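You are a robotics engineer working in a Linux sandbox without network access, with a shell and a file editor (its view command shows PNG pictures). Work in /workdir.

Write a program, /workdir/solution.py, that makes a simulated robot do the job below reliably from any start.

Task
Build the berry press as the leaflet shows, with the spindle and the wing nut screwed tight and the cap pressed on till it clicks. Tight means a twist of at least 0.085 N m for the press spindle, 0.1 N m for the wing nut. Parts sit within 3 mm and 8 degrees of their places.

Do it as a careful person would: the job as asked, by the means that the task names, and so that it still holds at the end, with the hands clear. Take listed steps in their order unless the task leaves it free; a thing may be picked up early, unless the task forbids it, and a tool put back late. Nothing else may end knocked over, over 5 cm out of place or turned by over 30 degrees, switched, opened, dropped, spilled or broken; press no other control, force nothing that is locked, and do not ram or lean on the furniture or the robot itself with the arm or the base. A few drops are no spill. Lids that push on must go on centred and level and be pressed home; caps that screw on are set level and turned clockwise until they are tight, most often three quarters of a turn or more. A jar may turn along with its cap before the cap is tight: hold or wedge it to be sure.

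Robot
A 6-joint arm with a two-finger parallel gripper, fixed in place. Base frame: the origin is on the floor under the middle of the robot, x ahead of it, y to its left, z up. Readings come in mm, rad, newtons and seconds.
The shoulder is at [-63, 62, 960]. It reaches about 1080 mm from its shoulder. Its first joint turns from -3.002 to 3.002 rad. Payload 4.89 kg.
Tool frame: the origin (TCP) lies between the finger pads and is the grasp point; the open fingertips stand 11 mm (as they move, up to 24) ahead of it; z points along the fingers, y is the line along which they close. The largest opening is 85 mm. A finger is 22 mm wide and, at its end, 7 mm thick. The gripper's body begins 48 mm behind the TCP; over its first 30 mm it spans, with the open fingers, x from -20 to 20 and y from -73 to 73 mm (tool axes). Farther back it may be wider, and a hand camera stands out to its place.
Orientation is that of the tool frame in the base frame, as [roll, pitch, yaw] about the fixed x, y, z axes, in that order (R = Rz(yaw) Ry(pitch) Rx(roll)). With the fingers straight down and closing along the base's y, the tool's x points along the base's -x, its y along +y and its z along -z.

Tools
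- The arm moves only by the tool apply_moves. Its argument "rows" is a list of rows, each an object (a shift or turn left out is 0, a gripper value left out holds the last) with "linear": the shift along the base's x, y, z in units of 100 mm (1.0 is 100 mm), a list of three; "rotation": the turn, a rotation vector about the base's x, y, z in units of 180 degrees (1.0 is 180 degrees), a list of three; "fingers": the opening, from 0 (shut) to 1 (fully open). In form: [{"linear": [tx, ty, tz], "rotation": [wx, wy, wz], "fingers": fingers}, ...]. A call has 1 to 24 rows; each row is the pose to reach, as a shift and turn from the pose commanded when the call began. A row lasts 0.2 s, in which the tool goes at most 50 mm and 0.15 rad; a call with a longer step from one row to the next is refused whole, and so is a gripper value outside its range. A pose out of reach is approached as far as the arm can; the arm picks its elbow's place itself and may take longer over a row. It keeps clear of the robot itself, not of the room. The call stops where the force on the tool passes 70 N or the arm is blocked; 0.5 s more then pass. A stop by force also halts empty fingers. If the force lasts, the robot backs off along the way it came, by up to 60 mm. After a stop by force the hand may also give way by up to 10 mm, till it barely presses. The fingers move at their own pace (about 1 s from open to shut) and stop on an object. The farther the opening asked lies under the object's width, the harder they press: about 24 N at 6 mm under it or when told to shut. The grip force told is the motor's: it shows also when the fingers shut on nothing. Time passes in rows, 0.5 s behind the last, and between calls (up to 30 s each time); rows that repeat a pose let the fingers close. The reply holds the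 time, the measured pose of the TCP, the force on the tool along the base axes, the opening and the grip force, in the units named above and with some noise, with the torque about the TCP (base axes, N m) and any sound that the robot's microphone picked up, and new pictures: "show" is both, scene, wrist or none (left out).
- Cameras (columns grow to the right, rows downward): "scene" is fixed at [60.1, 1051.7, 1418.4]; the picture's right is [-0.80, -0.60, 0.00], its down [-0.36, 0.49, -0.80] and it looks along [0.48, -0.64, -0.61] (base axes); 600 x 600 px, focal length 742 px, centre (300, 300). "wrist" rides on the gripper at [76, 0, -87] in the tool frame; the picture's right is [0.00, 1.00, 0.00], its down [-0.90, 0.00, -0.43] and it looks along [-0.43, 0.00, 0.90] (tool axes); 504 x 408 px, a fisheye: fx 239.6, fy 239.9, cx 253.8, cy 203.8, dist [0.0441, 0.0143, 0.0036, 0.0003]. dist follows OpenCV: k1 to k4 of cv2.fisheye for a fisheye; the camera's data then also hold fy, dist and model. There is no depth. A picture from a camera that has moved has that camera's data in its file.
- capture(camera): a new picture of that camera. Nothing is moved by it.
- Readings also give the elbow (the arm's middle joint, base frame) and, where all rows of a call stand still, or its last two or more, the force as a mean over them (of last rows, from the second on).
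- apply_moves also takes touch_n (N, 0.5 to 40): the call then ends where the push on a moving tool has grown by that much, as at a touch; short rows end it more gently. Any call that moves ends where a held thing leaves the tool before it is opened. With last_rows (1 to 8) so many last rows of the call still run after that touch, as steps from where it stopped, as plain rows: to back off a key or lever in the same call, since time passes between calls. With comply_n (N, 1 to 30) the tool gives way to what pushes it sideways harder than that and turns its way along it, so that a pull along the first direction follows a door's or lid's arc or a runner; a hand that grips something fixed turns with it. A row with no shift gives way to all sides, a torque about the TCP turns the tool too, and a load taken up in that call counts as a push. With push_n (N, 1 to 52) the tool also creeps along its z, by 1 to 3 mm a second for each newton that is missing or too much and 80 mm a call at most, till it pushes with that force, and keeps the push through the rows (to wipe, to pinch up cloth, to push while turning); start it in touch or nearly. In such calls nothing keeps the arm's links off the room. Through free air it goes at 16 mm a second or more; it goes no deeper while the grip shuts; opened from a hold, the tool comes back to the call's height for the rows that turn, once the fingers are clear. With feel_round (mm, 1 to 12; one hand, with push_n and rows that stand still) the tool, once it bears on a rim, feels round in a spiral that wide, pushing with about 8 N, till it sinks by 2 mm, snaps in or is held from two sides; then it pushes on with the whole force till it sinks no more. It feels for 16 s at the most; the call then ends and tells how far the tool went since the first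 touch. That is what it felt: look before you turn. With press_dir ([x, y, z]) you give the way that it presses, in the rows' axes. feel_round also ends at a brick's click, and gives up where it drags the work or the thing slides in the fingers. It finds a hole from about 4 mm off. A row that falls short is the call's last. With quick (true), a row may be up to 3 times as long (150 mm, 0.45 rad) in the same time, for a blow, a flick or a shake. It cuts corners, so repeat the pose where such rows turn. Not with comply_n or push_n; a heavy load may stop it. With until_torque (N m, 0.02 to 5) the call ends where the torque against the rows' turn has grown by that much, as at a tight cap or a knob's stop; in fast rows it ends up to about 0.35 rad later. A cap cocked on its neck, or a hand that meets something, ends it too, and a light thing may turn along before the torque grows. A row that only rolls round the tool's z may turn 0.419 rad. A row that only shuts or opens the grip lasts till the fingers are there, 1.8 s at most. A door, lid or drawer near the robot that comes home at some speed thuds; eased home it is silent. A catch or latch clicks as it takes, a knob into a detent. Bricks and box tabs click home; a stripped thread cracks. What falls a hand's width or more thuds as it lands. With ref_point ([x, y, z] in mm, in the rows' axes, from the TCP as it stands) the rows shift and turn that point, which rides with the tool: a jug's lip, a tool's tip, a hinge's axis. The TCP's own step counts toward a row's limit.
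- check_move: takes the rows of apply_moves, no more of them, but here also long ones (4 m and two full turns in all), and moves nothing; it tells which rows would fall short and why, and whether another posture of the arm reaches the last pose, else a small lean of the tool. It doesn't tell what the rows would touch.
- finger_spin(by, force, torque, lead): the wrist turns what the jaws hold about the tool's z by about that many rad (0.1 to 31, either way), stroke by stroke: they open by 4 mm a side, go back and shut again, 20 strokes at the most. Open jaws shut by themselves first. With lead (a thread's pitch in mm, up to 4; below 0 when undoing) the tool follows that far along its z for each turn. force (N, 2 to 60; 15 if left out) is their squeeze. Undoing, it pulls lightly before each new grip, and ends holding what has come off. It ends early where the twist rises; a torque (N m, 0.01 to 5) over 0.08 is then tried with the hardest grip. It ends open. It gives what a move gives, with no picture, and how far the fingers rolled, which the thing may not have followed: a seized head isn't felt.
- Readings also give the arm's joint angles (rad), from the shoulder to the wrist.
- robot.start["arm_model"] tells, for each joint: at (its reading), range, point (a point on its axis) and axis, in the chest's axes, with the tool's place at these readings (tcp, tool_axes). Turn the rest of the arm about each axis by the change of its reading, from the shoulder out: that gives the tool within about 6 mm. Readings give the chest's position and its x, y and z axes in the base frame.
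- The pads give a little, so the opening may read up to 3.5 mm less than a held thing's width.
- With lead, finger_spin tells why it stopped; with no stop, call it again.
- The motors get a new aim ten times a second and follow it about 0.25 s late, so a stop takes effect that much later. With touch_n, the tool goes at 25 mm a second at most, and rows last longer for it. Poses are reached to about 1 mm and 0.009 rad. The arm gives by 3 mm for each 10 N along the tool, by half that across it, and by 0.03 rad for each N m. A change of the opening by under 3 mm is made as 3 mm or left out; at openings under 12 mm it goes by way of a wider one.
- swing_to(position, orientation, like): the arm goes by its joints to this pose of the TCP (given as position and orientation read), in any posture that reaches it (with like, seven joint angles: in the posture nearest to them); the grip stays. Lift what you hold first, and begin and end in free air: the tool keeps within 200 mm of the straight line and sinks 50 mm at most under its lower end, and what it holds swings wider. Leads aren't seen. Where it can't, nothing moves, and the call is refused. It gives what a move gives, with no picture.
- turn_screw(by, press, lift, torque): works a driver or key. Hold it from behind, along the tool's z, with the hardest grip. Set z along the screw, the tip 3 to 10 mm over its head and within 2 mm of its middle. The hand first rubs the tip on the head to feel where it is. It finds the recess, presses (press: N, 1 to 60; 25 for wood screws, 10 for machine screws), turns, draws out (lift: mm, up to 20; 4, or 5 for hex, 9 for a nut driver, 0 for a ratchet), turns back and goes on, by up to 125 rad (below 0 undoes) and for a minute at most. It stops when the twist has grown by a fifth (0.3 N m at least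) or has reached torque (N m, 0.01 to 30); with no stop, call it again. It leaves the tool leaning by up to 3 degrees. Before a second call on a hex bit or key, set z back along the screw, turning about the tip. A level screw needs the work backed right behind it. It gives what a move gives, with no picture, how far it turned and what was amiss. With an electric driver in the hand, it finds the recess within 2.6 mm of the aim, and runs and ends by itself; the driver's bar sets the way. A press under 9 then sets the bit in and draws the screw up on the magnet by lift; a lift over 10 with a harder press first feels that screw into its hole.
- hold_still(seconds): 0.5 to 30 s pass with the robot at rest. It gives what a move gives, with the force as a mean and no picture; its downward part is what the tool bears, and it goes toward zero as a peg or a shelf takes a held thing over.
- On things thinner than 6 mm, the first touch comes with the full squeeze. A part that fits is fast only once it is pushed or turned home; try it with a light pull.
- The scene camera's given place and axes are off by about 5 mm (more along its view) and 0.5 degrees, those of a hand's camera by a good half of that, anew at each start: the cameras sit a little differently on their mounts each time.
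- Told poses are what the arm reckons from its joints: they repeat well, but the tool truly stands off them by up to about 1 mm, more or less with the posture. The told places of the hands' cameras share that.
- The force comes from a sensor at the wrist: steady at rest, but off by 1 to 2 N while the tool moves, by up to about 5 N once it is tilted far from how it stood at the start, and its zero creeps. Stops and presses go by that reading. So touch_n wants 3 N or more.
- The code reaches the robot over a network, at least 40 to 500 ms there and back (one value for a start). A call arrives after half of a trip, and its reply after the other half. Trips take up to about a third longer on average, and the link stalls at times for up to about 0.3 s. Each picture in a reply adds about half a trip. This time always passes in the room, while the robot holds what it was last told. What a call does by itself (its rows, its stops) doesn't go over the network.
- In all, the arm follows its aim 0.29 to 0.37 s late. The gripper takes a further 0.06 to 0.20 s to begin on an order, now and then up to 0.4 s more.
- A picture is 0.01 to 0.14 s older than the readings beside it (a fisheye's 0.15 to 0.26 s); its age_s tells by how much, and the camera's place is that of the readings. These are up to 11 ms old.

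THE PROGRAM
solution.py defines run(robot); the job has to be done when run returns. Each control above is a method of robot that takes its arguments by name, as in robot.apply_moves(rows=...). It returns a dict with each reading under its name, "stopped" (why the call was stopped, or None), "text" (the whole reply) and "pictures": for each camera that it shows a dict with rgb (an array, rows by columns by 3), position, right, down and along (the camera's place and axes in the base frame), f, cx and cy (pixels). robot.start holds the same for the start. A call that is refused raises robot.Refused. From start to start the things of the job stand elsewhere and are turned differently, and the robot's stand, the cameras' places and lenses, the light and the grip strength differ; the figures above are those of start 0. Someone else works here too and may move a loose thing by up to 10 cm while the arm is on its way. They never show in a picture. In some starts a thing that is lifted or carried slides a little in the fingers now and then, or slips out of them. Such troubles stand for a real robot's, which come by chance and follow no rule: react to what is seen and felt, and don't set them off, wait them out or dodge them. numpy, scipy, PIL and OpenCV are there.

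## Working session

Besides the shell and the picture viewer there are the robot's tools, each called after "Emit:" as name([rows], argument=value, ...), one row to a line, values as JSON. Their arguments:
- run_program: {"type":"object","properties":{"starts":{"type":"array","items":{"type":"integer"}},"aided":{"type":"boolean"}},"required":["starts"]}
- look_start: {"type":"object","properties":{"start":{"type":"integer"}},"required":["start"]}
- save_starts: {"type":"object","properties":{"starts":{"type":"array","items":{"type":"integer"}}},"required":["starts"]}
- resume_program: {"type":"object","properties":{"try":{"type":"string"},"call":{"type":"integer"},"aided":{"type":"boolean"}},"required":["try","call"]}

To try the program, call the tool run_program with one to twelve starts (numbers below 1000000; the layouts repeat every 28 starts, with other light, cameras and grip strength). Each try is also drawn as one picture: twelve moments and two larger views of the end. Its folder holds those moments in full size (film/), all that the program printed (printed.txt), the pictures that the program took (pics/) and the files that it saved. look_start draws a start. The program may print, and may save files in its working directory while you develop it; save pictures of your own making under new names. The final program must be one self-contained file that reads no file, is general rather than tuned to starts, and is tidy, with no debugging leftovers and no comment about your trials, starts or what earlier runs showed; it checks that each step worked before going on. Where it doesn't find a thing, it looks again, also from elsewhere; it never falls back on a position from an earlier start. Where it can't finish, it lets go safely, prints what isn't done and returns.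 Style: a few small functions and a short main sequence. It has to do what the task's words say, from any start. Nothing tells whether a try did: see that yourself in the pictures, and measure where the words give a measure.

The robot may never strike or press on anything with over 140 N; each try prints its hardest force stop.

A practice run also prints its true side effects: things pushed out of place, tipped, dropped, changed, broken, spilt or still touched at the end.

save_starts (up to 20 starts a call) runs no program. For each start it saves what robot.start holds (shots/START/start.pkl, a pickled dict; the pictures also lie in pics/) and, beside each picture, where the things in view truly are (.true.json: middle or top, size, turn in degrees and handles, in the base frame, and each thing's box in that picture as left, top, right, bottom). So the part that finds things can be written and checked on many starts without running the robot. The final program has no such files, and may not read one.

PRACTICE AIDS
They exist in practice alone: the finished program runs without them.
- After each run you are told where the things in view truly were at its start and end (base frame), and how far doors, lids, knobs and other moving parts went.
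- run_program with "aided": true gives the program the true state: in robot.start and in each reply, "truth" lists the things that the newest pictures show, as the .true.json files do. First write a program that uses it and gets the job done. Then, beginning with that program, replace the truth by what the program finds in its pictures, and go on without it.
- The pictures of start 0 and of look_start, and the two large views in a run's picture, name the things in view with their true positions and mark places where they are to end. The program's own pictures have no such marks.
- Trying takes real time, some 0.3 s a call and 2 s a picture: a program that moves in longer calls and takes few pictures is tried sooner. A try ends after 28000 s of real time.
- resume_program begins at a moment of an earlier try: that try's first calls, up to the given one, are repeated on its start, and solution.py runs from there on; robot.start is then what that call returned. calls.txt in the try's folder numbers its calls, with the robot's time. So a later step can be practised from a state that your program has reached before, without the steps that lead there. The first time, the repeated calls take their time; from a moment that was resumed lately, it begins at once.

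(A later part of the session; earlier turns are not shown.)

View /workdir/w/a.png

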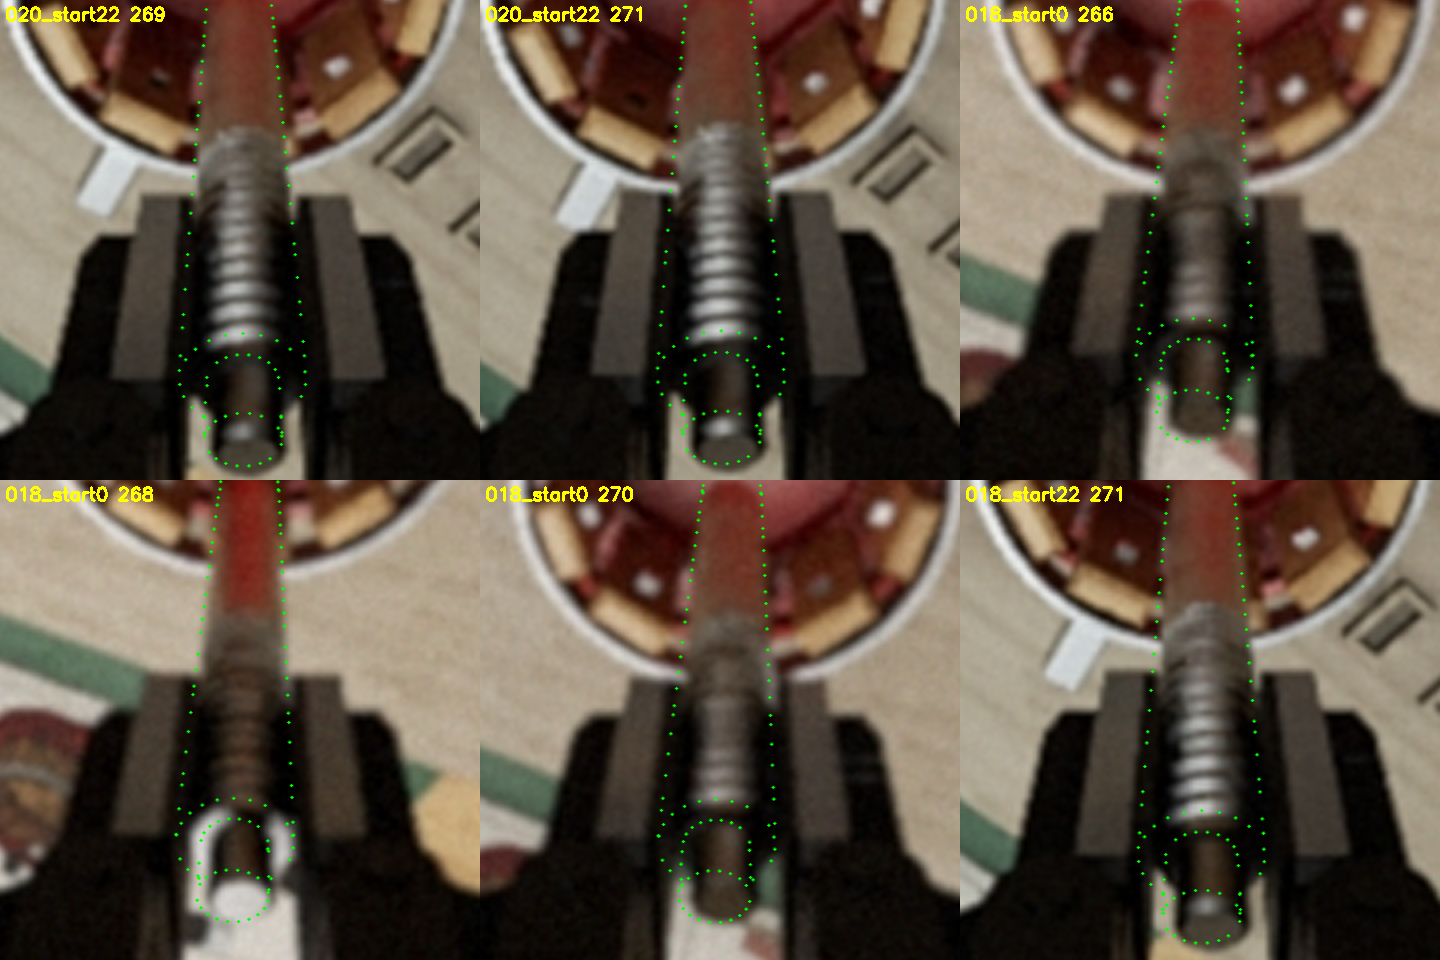

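View /workdir/runs/020_start11/film.png

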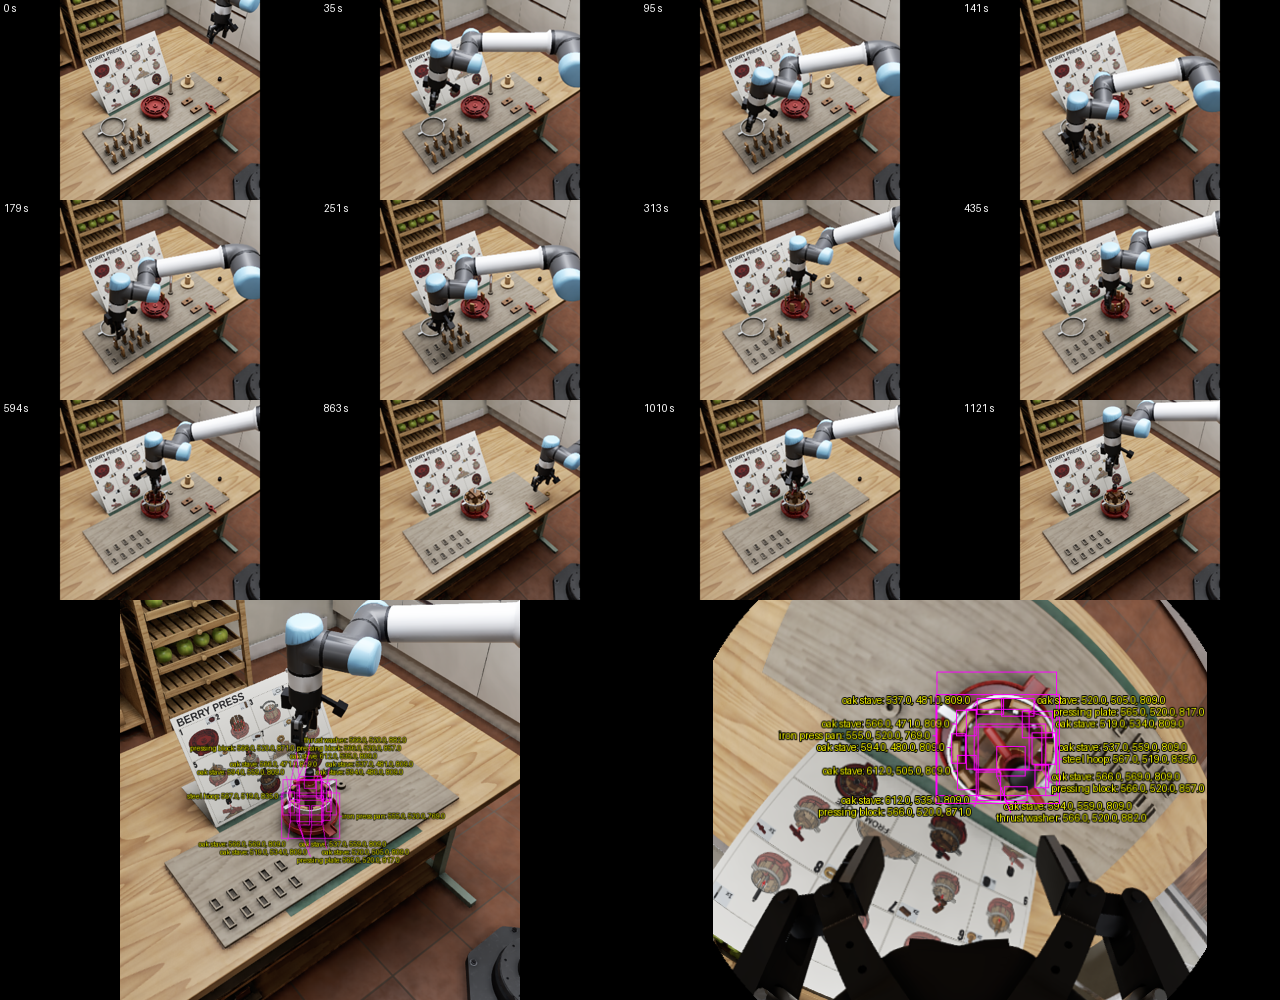

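```bash
cd /workdir && wc -l src/*.py && cat src/6_build.py
```

```text
  127 src/1_geometry.py
  138 src/2_parts.py
  290 src/3_vision.py
  112 src/4_arm.py
  184 src/5_bench.py
  295 src/6_build.py
 1146 total


# ---------------------------------------------------------------- picking and placing

SPINDLE_TWIST, NUT_TWIST = 0.12, 0.18       # N m, with a margin over what the task asks


def crowding(bench, pose, opening, but=None):
    gaps = bench.gaps(pose, opening, 10, but)
    return 0.5 * ((10 - gaps) ** 2).sum() + 500 * (0.8 - gaps).clip(0).sum()


def easiest_way(seat, period, in_hand):
    """Of the turns at which a part fits its seat, the one that the arm reaches best."""
    ways = [seat @ spin(turn) for turn in np.arange(0, 2 * PI, period or PI / 6)]
    return min(ways, key=lambda way: strain(raised(way @ inv(in_hand), 60)))


def grips_for_seat(part, seat):
    """Ways to take a part to its seat: a cost, the tool's poses here and there, and the width between the fingers."""
    for hold in part.kind.holds:
        for yaw, lean in product(hold.yaws, hold.leans):
            tips = frame(hold.tips + 11 * abs(np.sin(lean)) * UP, yaw * UP) @ frame(turn=(0, lean, 0))
            grip = tips @ frame(fingertips(hold.width) * UP) @ DOWN
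            there = easiest_way(seat, part.kind.period, inv(grip)) @ grip
            yield hold.cost + 60 * abs(lean), part.pose @ grip, there, hold.width


def grips_for_turning(part, place):
    """Ways to turn a fallen part up by a quarter turn, leaning one way to take it and the other to set it down.
    Failing that, ways to lay it down where the hand can come at it."""
    def way(cost, heading, new_heading, lean, new_lean, roll, depth):
        width = np.ptp(part.kind.points[:, 2]) if roll % PI else part.kind.holds[0].width
        grip = frame((fingertips(width) - depth) * UP, roll * UP) @ DOWN
        here = frame(part.middle, heading * UP) @ frame(turn=(0, lean, 0)) @ grip
        there = frame(place, new_heading * UP) @ frame(turn=(0, new_lean, 0)) @ grip
        low = apply(there @ inv(here), part.points)[:, 2].min()
        return cost + abs(wrap(new_heading - heading)), here, raised(there, place[2] - low), width

    headings = [part.heading] if part.toppled == 1 else ANY_YAW
    for heading, new_heading, lean, roll in product(headings, ANY_YAW, (0.7, 0.87), (0, PI)):
        yield way(20 * (roll == 0), heading, new_heading, lean, lean - PI / 2, roll, 0)
    for roll in np.arange(4 * (part.toppled == 1)) * PI / 2:
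        yield way(200, headings[0], bearing(place) - PI / 2, 0, 0, roll, 5)


def choose_grip(bench, part, grips):
    """The grip with most room and ease at both ends of its way."""
    lift, choice = np.ptp(part.points[:, 2]) + 20, (np.inf,)
    grips = [(cost + sum(map(strain, (here, raised(here, lift), raised(there, 60)))), here, there, width)
             for cost, here, there, width in grips]
    for cost, here, there, width in sorted(grips, key=lambda grip: grip[0]):
        if cost < choice[0]:
            cost += crowding(bench, here, width + SLACK, part) + crowding(bench, there, width + SLACK, part)
            choice = min(choice, (cost, here, there, width), key=lambda grip: grip[0])
    return choice[1:]


def pick(bench, part, grips):
    """Takes the part with the best of the grips; gives the tool's pose at the other end of the way."""
    arm, name = bench.arm, part.kind.name
    grip, there, width = choose_grip(bench, part, grips)
    above = grip @ frame((apply(inv(grip), part.points)[:, 2].min() - fingertips(width) - 12) * UP)
    bench.travel(above, width + SLACK)
    if not bench.has_stayed(part, arm.view()):
        raise Trouble(f"the {name} has moved")
    short = arm.feel_to(grip)
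    if arm.reply["stopped"]:
        arm.move(raised(arm.pose, 1.5))
    if short < 3:
        arm.set_fingers(0)
    if short >= 3 or abs(arm.opening - width) > 3:
        raise Trouble(f"the fingers missed the {name}")
    in_hand = frame((inv(arm.pose) @ grip)[:3, 3] * (1, 0, 1)) @ inv(grip) @ part.pose
    if not part.has_heading:
        in_hand = in_hand @ spin(np.arctan2(-in_hand[1, 0], in_hand[1, 1]))
    bench.loose.remove(part)
    bench.load = Load(part.kind, in_hand, width=width, as_taken=in_hand, taken_at=arm.pose)
    arm.move(raised(grip, 20), step=10)
    bench.check_load()
    return there


def set_down(bench, pose):
    bench.travel(raised(pose, 25))
    bench.arm.feel_to(raised(pose, -3))
    bench.check_load()
    release(bench, bench.load.width)


def fetch(bench, kind, seat):
    """Takes a part, the farthest of its kind; one that has fallen over is first stood up on the board."""
    for _ in range(6):
        parts = [part for part in bench.loose if part.kind is kind]
        if not parts:
            raise Stuck(f"no {kind.name} was found")
        part = max(parts, key=lambda part: norm(part.at - SHOULDER))
        bench.locate(part)
        if not part.toppled:
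            return pick(bench, part, grips_for_seat(part, bench.pan.pose @ seat))
        set_down(bench, pick(bench, part, grips_for_turning(part, bench.free_place(part))))
    raise Stuck(f"the {kind.name} could not be stood up")


def measure_load(load, views):
    """How the part sits in the fingers: as it was taken, unless the pictures clearly show it slid or tipped."""
    edges = views[-1].visible(Thing(load.kind, views[-1].hand.pose @ load.as_taken))
    edges = edges[abs(edges[:, 3:] @ load.as_taken[1, :3]) > 0.6]
    pads = frame((fingertips(load.width) - 7) * UP)

    def merit(change):
        pose = pads @ frame(change[0] * UP, (0, change[1], 0)) @ inv(pads) @ load.as_taken
        shown = np.mean([view.shown(view.hand.pose @ pose, edges)[0].sum() for view in views]) / (len(edges) + 3)
        return shown - 0.2 * min(apart(load.kind, pose, load.as_taken) / 4, 1), pose

    changes = product(np.arange(-3, 10.1, 0.5), np.arange(-0.2, 0.201, 0.01))
    pose = max(map(merit, changes), key=lambda trial: trial[0])[1]
    return pose if apart(load.kind, pose, load.as_taken) > 2.8 else load.as_taken


def line_up(bench, seat, period):
    """Brings the held part over its seat; gives the tool's pose that sets it there."""
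    arm, load, views = bench.arm, bench.load, []
    for _ in range(5):
        way = easiest_way(bench.pan.pose @ seat, period, load.pose)
        lift = bench.pan.points[:, 2].max() + 12 - way[2, 3]
        bench.travel(raised(way @ inv(load.pose), lift))
        views.append(arm.view())
        before, load.pose = load.pose, measure_load(load, views)
        if not bench.has_stayed(bench.pan, views[-1]):
            bench.locate(bench.pan)
        elif apart(load.kind, load.pose, before) < 2:
            arm.move(raised(way @ inv(load.pose), lift - 4))
            return way @ inv(load.pose)
    raise Trouble(f"the {load.kind.name} could not be lined up")


def insert(bench, seat, period, near_enough=2.5):
    """Lowers the held part to its seat; where it catches, pushes gently and then feels round for the way in."""
    arm = bench.arm
    goal = line_up(bench, seat, period)
    for feel in ({}, {"feel_round": 4}, {}, {"feel_round": 6}):
        short = arm.feel_to(raised(goal, -2)) - 2
        bench.check_load()
        if short > 2.5:
            arm.press(10, press_dir=[0, 0, -1], **feel)
            goal[:2, 3], short = arm.pose[:2, 3], arm.pose[2, 3] - goal[2, 3]
        if short < near_enough:
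            return bench.check_load()
    raise Trouble(f"the {bench.load.kind.name} did not go in")


def release(bench, width):
    bench.unload()
    bench.arm.set_fingers(width + SLACK)
    bench.rise()


def sits_at(bench, part, seat):
    """Looks whether a part that was let go sits at its seat."""
    expected = Thing(part.kind, bench.pan.pose @ seat)
    views = bench.close_views(expected)
    found = fit(views, expected, (1, 1, 5, 2, 2, 8 * bool(part.kind.period)), bench.things(but=part), 6)
    part.pose, miss = found.pose if found.score > SEEN else on_board(found.pose), inv(expected.pose) @ found.pose
    return found.score > SEEN and norm(miss[:3, 3]) < 3 and norm(turn_of(miss)) < 0.13


# ---------------------------------------------------------------- the steps of the leaflet

def set_on(bench, seat, near_enough=8):
    insert(bench, seat, bench.load.kind.period, near_enough)
    release(bench, bench.load.width)
    return seat


def slide_on(bench, seat):
    """For the plate, whose last few millimetres the palm can't follow past the spindle."""
    set_on(bench, raised(seat, 9))
    return seat


def screw_spindle(bench, seat):
    arm, width = bench.arm, bench.load.width
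    insert(bench, raised(seat, 5.5), 0)
    bench.unload()
    for _ in range(6):
        arm.call("finger_spin", by=15, force=15, torque=SPINDLE_TWIST, lead=1.0)
        if "torque" in str(arm.reply["stopped"]):
            release(bench, width)
            return seat
    raise Stuck("the spindle did not come tight")


def turn_till_tight(arm, goal):
    """Rolls the hand on to the goal; tells whether the nut came tight on the way."""
    at_rest = arm.reply["torque"][2]
    if arm.move(goal, turn=0.39, until_torque=NUT_TWIST):
        return False
    for _ in range(12):     # a fast turn springs back after its stop, so the rest goes in small steps
        arm.follow([arm.aim @ spin(0.1)] * 2)
        if arm.reply["torque"][2] - at_rest > NUT_TWIST:
            return True
    return False


def screw_nut(bench, seat):
    """Half a turn at a time, lifting the open fingers over the wings to go back."""
    arm, load, pan = bench.arm, bench.load, bench.pan
    insert(bench, raised(seat, 9.4) @ spin(bearing(pan.at) + PI / 2 - yaw_of(pan.pose) + yaw_of(DOWN @ load.pose)), 2 * PI)
    bench.unload()
    half_turn = pan.pose @ spin(PI) @ inv(pan.pose)
    arm.follow(between(arm.aim, half_turn @ arm.aim), push_n=5)
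    home = tool(apply(pan.pose @ seat, [0, 0, 2 + fingertips(load.width)]), bearing(pan.at) + PI / 2)
    for stroke in range(1, 20):
        grip = raised(home, max(9.4 - 0.75 * stroke, 0.75))
        arm.set_fingers(load.width + SLACK)
        arm.move(raised(half_turn @ grip, 30))
        arm.move(raised(grip, 30), turn=0.39)
        arm.move(grip)
        arm.set_fingers(0)
        if turn_till_tight(arm, raised(half_turn @ grip, -0.75)):
            turn = yaw_of(inv(pan.pose) @ arm.pose @ DOWN)
            release(bench, load.width)
            return seat @ spin(turn)
    raise Stuck("the wing nut did not come tight")


def press_cap(bench, seat):
    """Sets the cap on the spindle's tip, then presses it with the shut fingertips till it clicks."""
    arm = bench.arm
    arm.clicked = False
    set_on(bench, raised(seat, 1.2), 3)
    top = tool(apply(bench.pan.pose @ seat, [0, 0, 18.5 + fingertips(0)]), bearing(bench.pan.at))
    arm.move(raised(top, 20))
    arm.set_fingers(0)
    arm.feel_to(raised(top, -2))
    for force in (15, 30, 42, 52):
        if not arm.clicked:
            arm.press(force)
    arm.move(raised(arm.pose, 60))
    if not arm.clicked:
        raise Stuck("the cap did not click")
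    return seat


def leaflet_steps():
    """Each part, its seat in the pan's frame and how it is fitted. Every other stave goes in first, to leave room."""
    sockets = [spin(k * PI / 5) @ frame((48.35, 0, 24), PI / 2 * UP) for k in (0, 2, 4, 6, 8, 1, 3, 5, 7, 9)]
    stack = [(HOOP, 78, 0, set_on), (SPINDLE, 24, 0, screw_spindle), (PLATE, 34, 0, slide_on),
             (BLOCK, 100, 0, set_on), (BLOCK, 114, PI / 2, set_on), (WASHER, 128, 0, set_on),
             (NUT, 136, 0, screw_nut), (CAP, 154.7, 0, press_cap)]
    return ([(STAVE, seat, set_on) for seat in sockets]
            + [(kind, frame(height * UP, yaw * UP), action) for kind, height, yaw, action in stack])


def install(bench, kind, seat, action):
    """Fetches a part and fits it; tries again after a mishap."""
    for _ in range(6):
        try:
            if not bench.load:
                fetch(bench, kind, seat)
            reached = action(bench, seat)
            if sits_at(bench, bench.loose[-1], reached):
                return bench.build_in(bench.loose[-1], reached)
            raise (Trouble if action in (set_on, slide_on) else Stuck)(f"the {kind.name} is not at its seat")
        except Trouble as trouble:
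            print(f"Trying again: {trouble}.")
            bench.back_off()
    raise Stuck(f"the {kind.name} could not be fitted")


def put_back(bench):
    """Sets down what the hand still holds, where it was taken."""
    try:
        set_down(bench, bench.load.taken_at)
    except Trouble:
        if bench.load:
            bench.arm.feel_to(raised(bench.arm.pose, -200))
            release(bench, bench.load.width)


def run(robot):
    bench, steps = Bench(robot), leaflet_steps()
    try:
        bench.take_stock()
        while steps:
            install(bench, *steps[0])
            steps.pop(0)
        print("The press is built.")
    except (Trouble, Stuck, robot.Refused) as reason:
        print(f"Stopped: {reason}. Not done: {', '.join(kind.name for kind, _, _ in steps)}.")
        bench.back_off()
        if bench.load:
            put_back(bench)
    bench.rise()
```

```bash
cd /workdir && cat src/1_geometry.py src/2_parts.py
```

```text
"""Builds the berry press: parts are found by fitting their edges to the wrist camera's pictures."""
from dataclasses import dataclass
from functools import cached_property, lru_cache
from itertools import islice, product

import cv2
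import numpy as np
from numpy.linalg import inv, norm
from scipy.spatial.transform import Rotation

PI = np.pi
UP = np.array([0.0, 0.0, 1.0])


# ---------------------------------------------------------------- geometry (mm, rad, 4 x 4 poses)

def frame(at=(0, 0, 0), turn=(0, 0, 0)):
    pose = np.eye(4)
    pose[:3, :3], pose[:3, 3] = Rotation.from_rotvec(turn).as_matrix(), at
    return pose


def spin(angle):
    return frame(turn=angle * UP)


def shifted(pose, by):
    return frame(by) @ pose


def raised(pose, height):
    return shifted(pose, height * UP)


def apply(pose, points):
    return np.asarray(points) @ pose[:3, :3].T + pose[:3, 3]


def turn_of(pose):
    return Rotation.from_matrix(pose[:3, :3]).as_rotvec()


def wrap(angle, period=2 * PI):
    return (angle + period / 2) % period - period / 2


def lean_of(axis):
    """The rotation vector that takes the vertical to this axis."""
    about = np.cross(UP, axis)
    return about / max(norm(about), 1e-9) * np.arctan2(norm(about), axis[2])


def yaw_of(pose):
    return turn_of(frame(turn=-lean_of(pose[:3, 2])) @ pose)[2]


def ring(radius):
    angles = np.linspace(0, 2 * PI, int(16 + radius), endpoint=False)
    return radius / np.cos(angles[1] / 2) * np.c_[np.cos(angles), np.sin(angles)]


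def oblong(x0, x1, y0, y1, yaw=0.0):
    return np.array([(x0, y0), (x1, y0), (x1, y1), (x0, y1)]) @ spin(yaw)[:2, :2].T


class Prism:
    """A convex outline, perhaps with a hole, drawn out from z0 to z1."""

    def __init__(self, outline, z0, z1, hole=None, top_only=False):
        self.outline, self.z0, self.z1, self.inner, self.top_only = outline, z0, z1, hole, top_only
        self.normals, self.offsets = self.sides(outline)
        self.hole = None if hole is None else self.sides(hole)
        self.spacing = np.clip(np.ptp(outline, axis=0).max() / 12, 2.5, 15)
        rims = [(np.c_[o, np.full(len(o), z)]) for o in (outline, hole) if o is not None
                for z in ([z1] if top_only else [z0, z1])]
        self.rims = np.vstack([self.along(a, b) for rim in rims for a, b in zip(rim, np.roll(rim, -1, 0))])

    def placed(self, pose):
        """The same solid at an upright pose."""
        outline, hole = (o if o is None else o @ pose[:2, :2].T + pose[:2, 3] for o in (self.outline, self.inner))
        return Prism(outline, self.z0 + pose[2, 3], self.z1 + pose[2, 3], hole, self.top_only)

    @staticmethod
    def sides(outline):
        step = np.roll(outline, -1, 0) - outline
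        normals = np.c_[step[:, 1], -step[:, 0]] / norm(step, axis=1)[:, None]
        return normals, (normals * outline).sum(1)

    def along(self, a, b):
        count = max(1, round(norm(b - a) / self.spacing))
        points = a + (b - a) * (np.arange(count)[:, None] + 0.5) / count
        return np.c_[points, np.tile((b - a) / norm(b - a), (count, 1))]

    def edges(self, eye):
        """Points and directions of the edges and the silhouette."""
        facing = self.normals @ eye[:2] > self.offsets
        upright = (facing != np.roll(facing, 1)) | (len(facing) == 4)
        corners = [] if self.top_only else self.outline[upright]
        return np.vstack([self.rims] + [self.along(np.r_[c, self.z0], np.r_[c, self.z1]) for c in corners])

    def hides(self, points, eye, slack=0.2):
        ray = eye - points
        rate = np.c_[ray[:, :2] @ self.normals.T, ray[:, 2], -ray[:, 2]] + 1e-9
        reach = -(self.excess(points) + slack) / rate
        enter = np.where(rate < 0, reach, 0).max(1).clip(0)
        leave = np.where(rate > 0, reach, 1).min(1).clip(None, 1)
        if self.hole is None:
            return enter < leave
        walls = [((points + ray * t[:, None])[:, :2] @ self.hole[0].T - self.hole[1]).max(1) for t in (enter, leave)]
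        return (enter < leave) & (np.maximum(*walls) > slack)

    def excess(self, points):
        return np.c_[points[:, :2] @ self.normals.T - self.offsets, points[:, 2] - self.z1, self.z0 - points[:, 2]]

    def distance(self, points):
        outside = self.excess(points).max(1)
        if self.hole is None:
            return outside
        return np.maximum(outside, (self.hole[1] - points[:, :2] @ self.hole[0].T).min(1))


def tube(radius, bore, z0, z1, **options):
    return Prism(ring(radius), z0, z1, ring(bore) if bore else None, **options)


def box(x0, x1, half_width, z0, z1, **options):
    return Prism(oblong(x0, x1, -half_width, half_width), z0, z1, **options)


# ---------------------------------------------------------------- the kit (origins: middle of the underside)

TABLE_TOP, BOARD_TOP = 740.0, 750.0


@dataclass(frozen=True)
class Hold:
    """Where the fingertips go on a part, the width between them, and the yaws of the tool that fit there."""
    tips: tuple
    width: float
    yaws: tuple = (0, PI)
    cost: float = 0.0
    leans: tuple = (0, -0.2, 0.2, -0.4, 0.4)


@dataclass(eq=False)
class Kind:
    name: str
    solids: list
    period: float = 0.0             # the turn about z after which it looks the same; 0 if it is round
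    holds: tuple = ()
    leans: tuple = ()               # tilts at which it may rest against the board's edge
    holder: Prism = None            # what it stands in on the board
    topples: bool = False           # whether it may lie on its side or upside down

    @cached_property
    def points(self):
        corners = [np.pad(solid.outline, ((0, 0), (0, 1)), constant_values=z)
                   for solid in self.solids if len(solid.outline) == 4 for z in (solid.z0, solid.z1)]
        return np.vstack(corners + [solid.rims[:, :3] for solid in self.solids])

    @cached_property
    def radius(self):
        return norm(self.points, axis=1).max()


@dataclass(eq=False)
class Thing:
    kind: Kind
    pose: np.ndarray
    score: float = 1.0              # how much of its outline the pictures showed

    @property
    def at(self):
        return self.pose[:3, 3]

    @property
    def points(self):
        return apply(self.pose, self.kind.points)

    @property
    def middle(self):
        return apply(self.pose, np.ptp(self.kind.points[:, 2]) / 2 * UP)

    @property
    def toppled(self):
        """By how many quarter turns it has fallen over."""
        return round(norm(lean_of(self.pose[:3, 2] + 1e-6)) / (PI / 2)) if self.kind.topples else 0

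    @property
    def heading(self):
        return np.arctan2(self.pose[1, 2], self.pose[0, 2]) if self.toppled else yaw_of(self.pose)

    @property
    def has_heading(self):
        return self.kind.period > 0 or self.toppled == 1


ANY_YAW = tuple(np.arange(12) * PI / 6)
SOCKETS = [Prism(oblong(41, 55.7, -13.8, 13.8, k * PI / 5), 24, 39, oblong(43.2, 53.5, -11.6, 11.6, k * PI / 5),
                 top_only=True) for k in range(10)]
SPOUT = [Prism(oblong(x - 1.3, x + 1.3, -93.5, -74), 20, 33.7, top_only=True) for x in (-12.7, 12.7)]
PAN = Kind("pan", [tube(74.3, 70.7, 0, 34, top_only=True), tube(11.4, 5, 20, 34, top_only=True)] + SPOUT + SOCKETS, 2 * PI)
STAVE = Kind("stave", [box(-11, 11, 4.5, 0, 68), box(-9, 9, 2.5, 68, 70, top_only=True),
                       box(-2.5, 2.5, 8.5, 48, 53, top_only=True)], PI,
             (Hold((0, 0, 56), 9), Hold((0, 0, 56), 22, (PI / 2, -PI / 2), 5)),
             holder=box(-16, 16, 9, 0, 8, top_only=True))
HOOP = Kind("hoop", [tube(58, 55, 0, 14), box(57, 80, 6, 0, 14), box(-80, -57, 6, 0, 14)], PI,
            (Hold((71, 0, 2), 12, (0,)), Hold((-71, 0, 2), 12, (PI,)),       # with the camera over the ring, if it can be
             Hold((71, 0, 2), 12, (PI,), 80), Hold((-71, 0, 2), 12, (0,), 80)))
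SPINDLE = Kind("spindle", [tube(7, 0, 0, 130), tube(4, 0, 130, 139)], 0, (Hold((0, 0, 104), 14, ANY_YAW, leans=(0,)),),
               holder=tube(14, 7.5, 0, 12))
PLATE = Kind("plate", [tube(38.5, 0, 0, 12), tube(15, 7.5, 12, 66)], 0, (Hold((0, 0, 52), 29.5, ANY_YAW, leans=(0,)),), (0.16,))
BLOCK = Kind("block", [Prism(oblong(-30, 30, -14, 14), 0, 14, ring(7.6))], PI,
             (Hold((0, 0, 2), 28), Hold((0, 0, 2), 60, (PI / 2, -PI / 2), 100)))
WASHER = Kind("washer", [tube(14, 7.6, 0, 8)], 0, (Hold((0, 0, 1.5), 27.5, ANY_YAW),), (0.45, 0.75))
NUT = Kind("wing nut", [tube(13, 7.6, 0, 16), box(12, 41, 3.5, 3, 14), box(-41, -12, 3.5, 3, 14)], PI,
           (Hold((0, 0, 2), 26, leans=(0,)),))
CAP = Kind("cap", [tube(10.5, 0, 0, 18.5)], 0, (Hold((0, 0, 6), 21.6, ANY_YAW),), topples=True)
KIT = {HOOP: 1}, {SPINDLE: 1}, {PLATE: 1}, {STAVE: 10}, {BLOCK: 2}, {NUT: 1}, {CAP: 1, WASHER: 1}  # lookalikes together

TABLE = Thing(Kind("table", [box(0, 1400, 1400, -40, 0, top_only=True)]), frame(TABLE_TOP * UP))
BOARD = Kind("board", [box(-143.5, 143.5, 368, -40, 10, top_only=True)], PI)
LEAFLET = Kind("leaflet", [box(0.47 * z, 250, 250, z, z + 25) for z in range(0, 250, 25)])


def fingertips(opening):
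    """How far the fingertips stand ahead of the TCP."""
    return np.interp(opening, [0, 20, 40, 60, 85], [24, 23.7, 22, 19, 11])


@lru_cache
def gripper(opening):
    tip, inner = fingertips(opening), opening / 2
    halves = [(11, inner, inner + 8, tip - 22, tip), (11, inner, inner + 15, tip - 40, tip - 22),
              (14, inner + 2, inner + 34, tip - 60, tip - 38), (19, inner + 2, max(inner + 30, 64), -70, tip - 58)]
    fingers = [Prism(oblong(-x, x, y0, y1, yaw), z0, z1) for x, y0, y1, z0, z1 in halves for yaw in (0, PI)]
    return Kind("gripper", fingers + [box(-20, 20, 45, -80, -48), box(-58, 50, 45, -290, -80)])


CAMERA = Kind("camera", [box(45, 98, 16, -115, -83)])
WRIST = Kind("wrist", [Prism(oblong(-150, 0, -190, 55), -50, 50)])


def gap(a, b, enough):
    """About the least distance between two things, if it is under enough."""
    least = enough
    for p, q in ((a, b), (b, a)):
        points, (low, high) = apply(inv(q.pose), p.points), (q.kind.points.min(0), q.kind.points.max(0))
        points = points[((points > (*low[:2] - enough, -np.inf)) & (points < high + enough)).all(1)]
        if len(points):
            least = min(least, *(solid.distance(points).min() for solid in q.kind.solids))
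    return least


def apart(kind, pose, other):
    """How far any point of a part moves from one pose to the other."""
    return norm(apply(pose - other, kind.points), axis=1).max()


def overlap(a, b):
    """Whether the middle of one thing lies in the other's outline."""
    def covers(thing, solid, place):
        height = apply(thing.pose, (solid.z0 + solid.z1) / 2 * UP)[2]
        return solid.excess(apply(inv(thing.pose), [(*place[:2], height)])).max() < 8
    return any(covers(p, solid, q.middle) for p, q in ((a, b), (b, a)) for solid in p.kind.solids)
```

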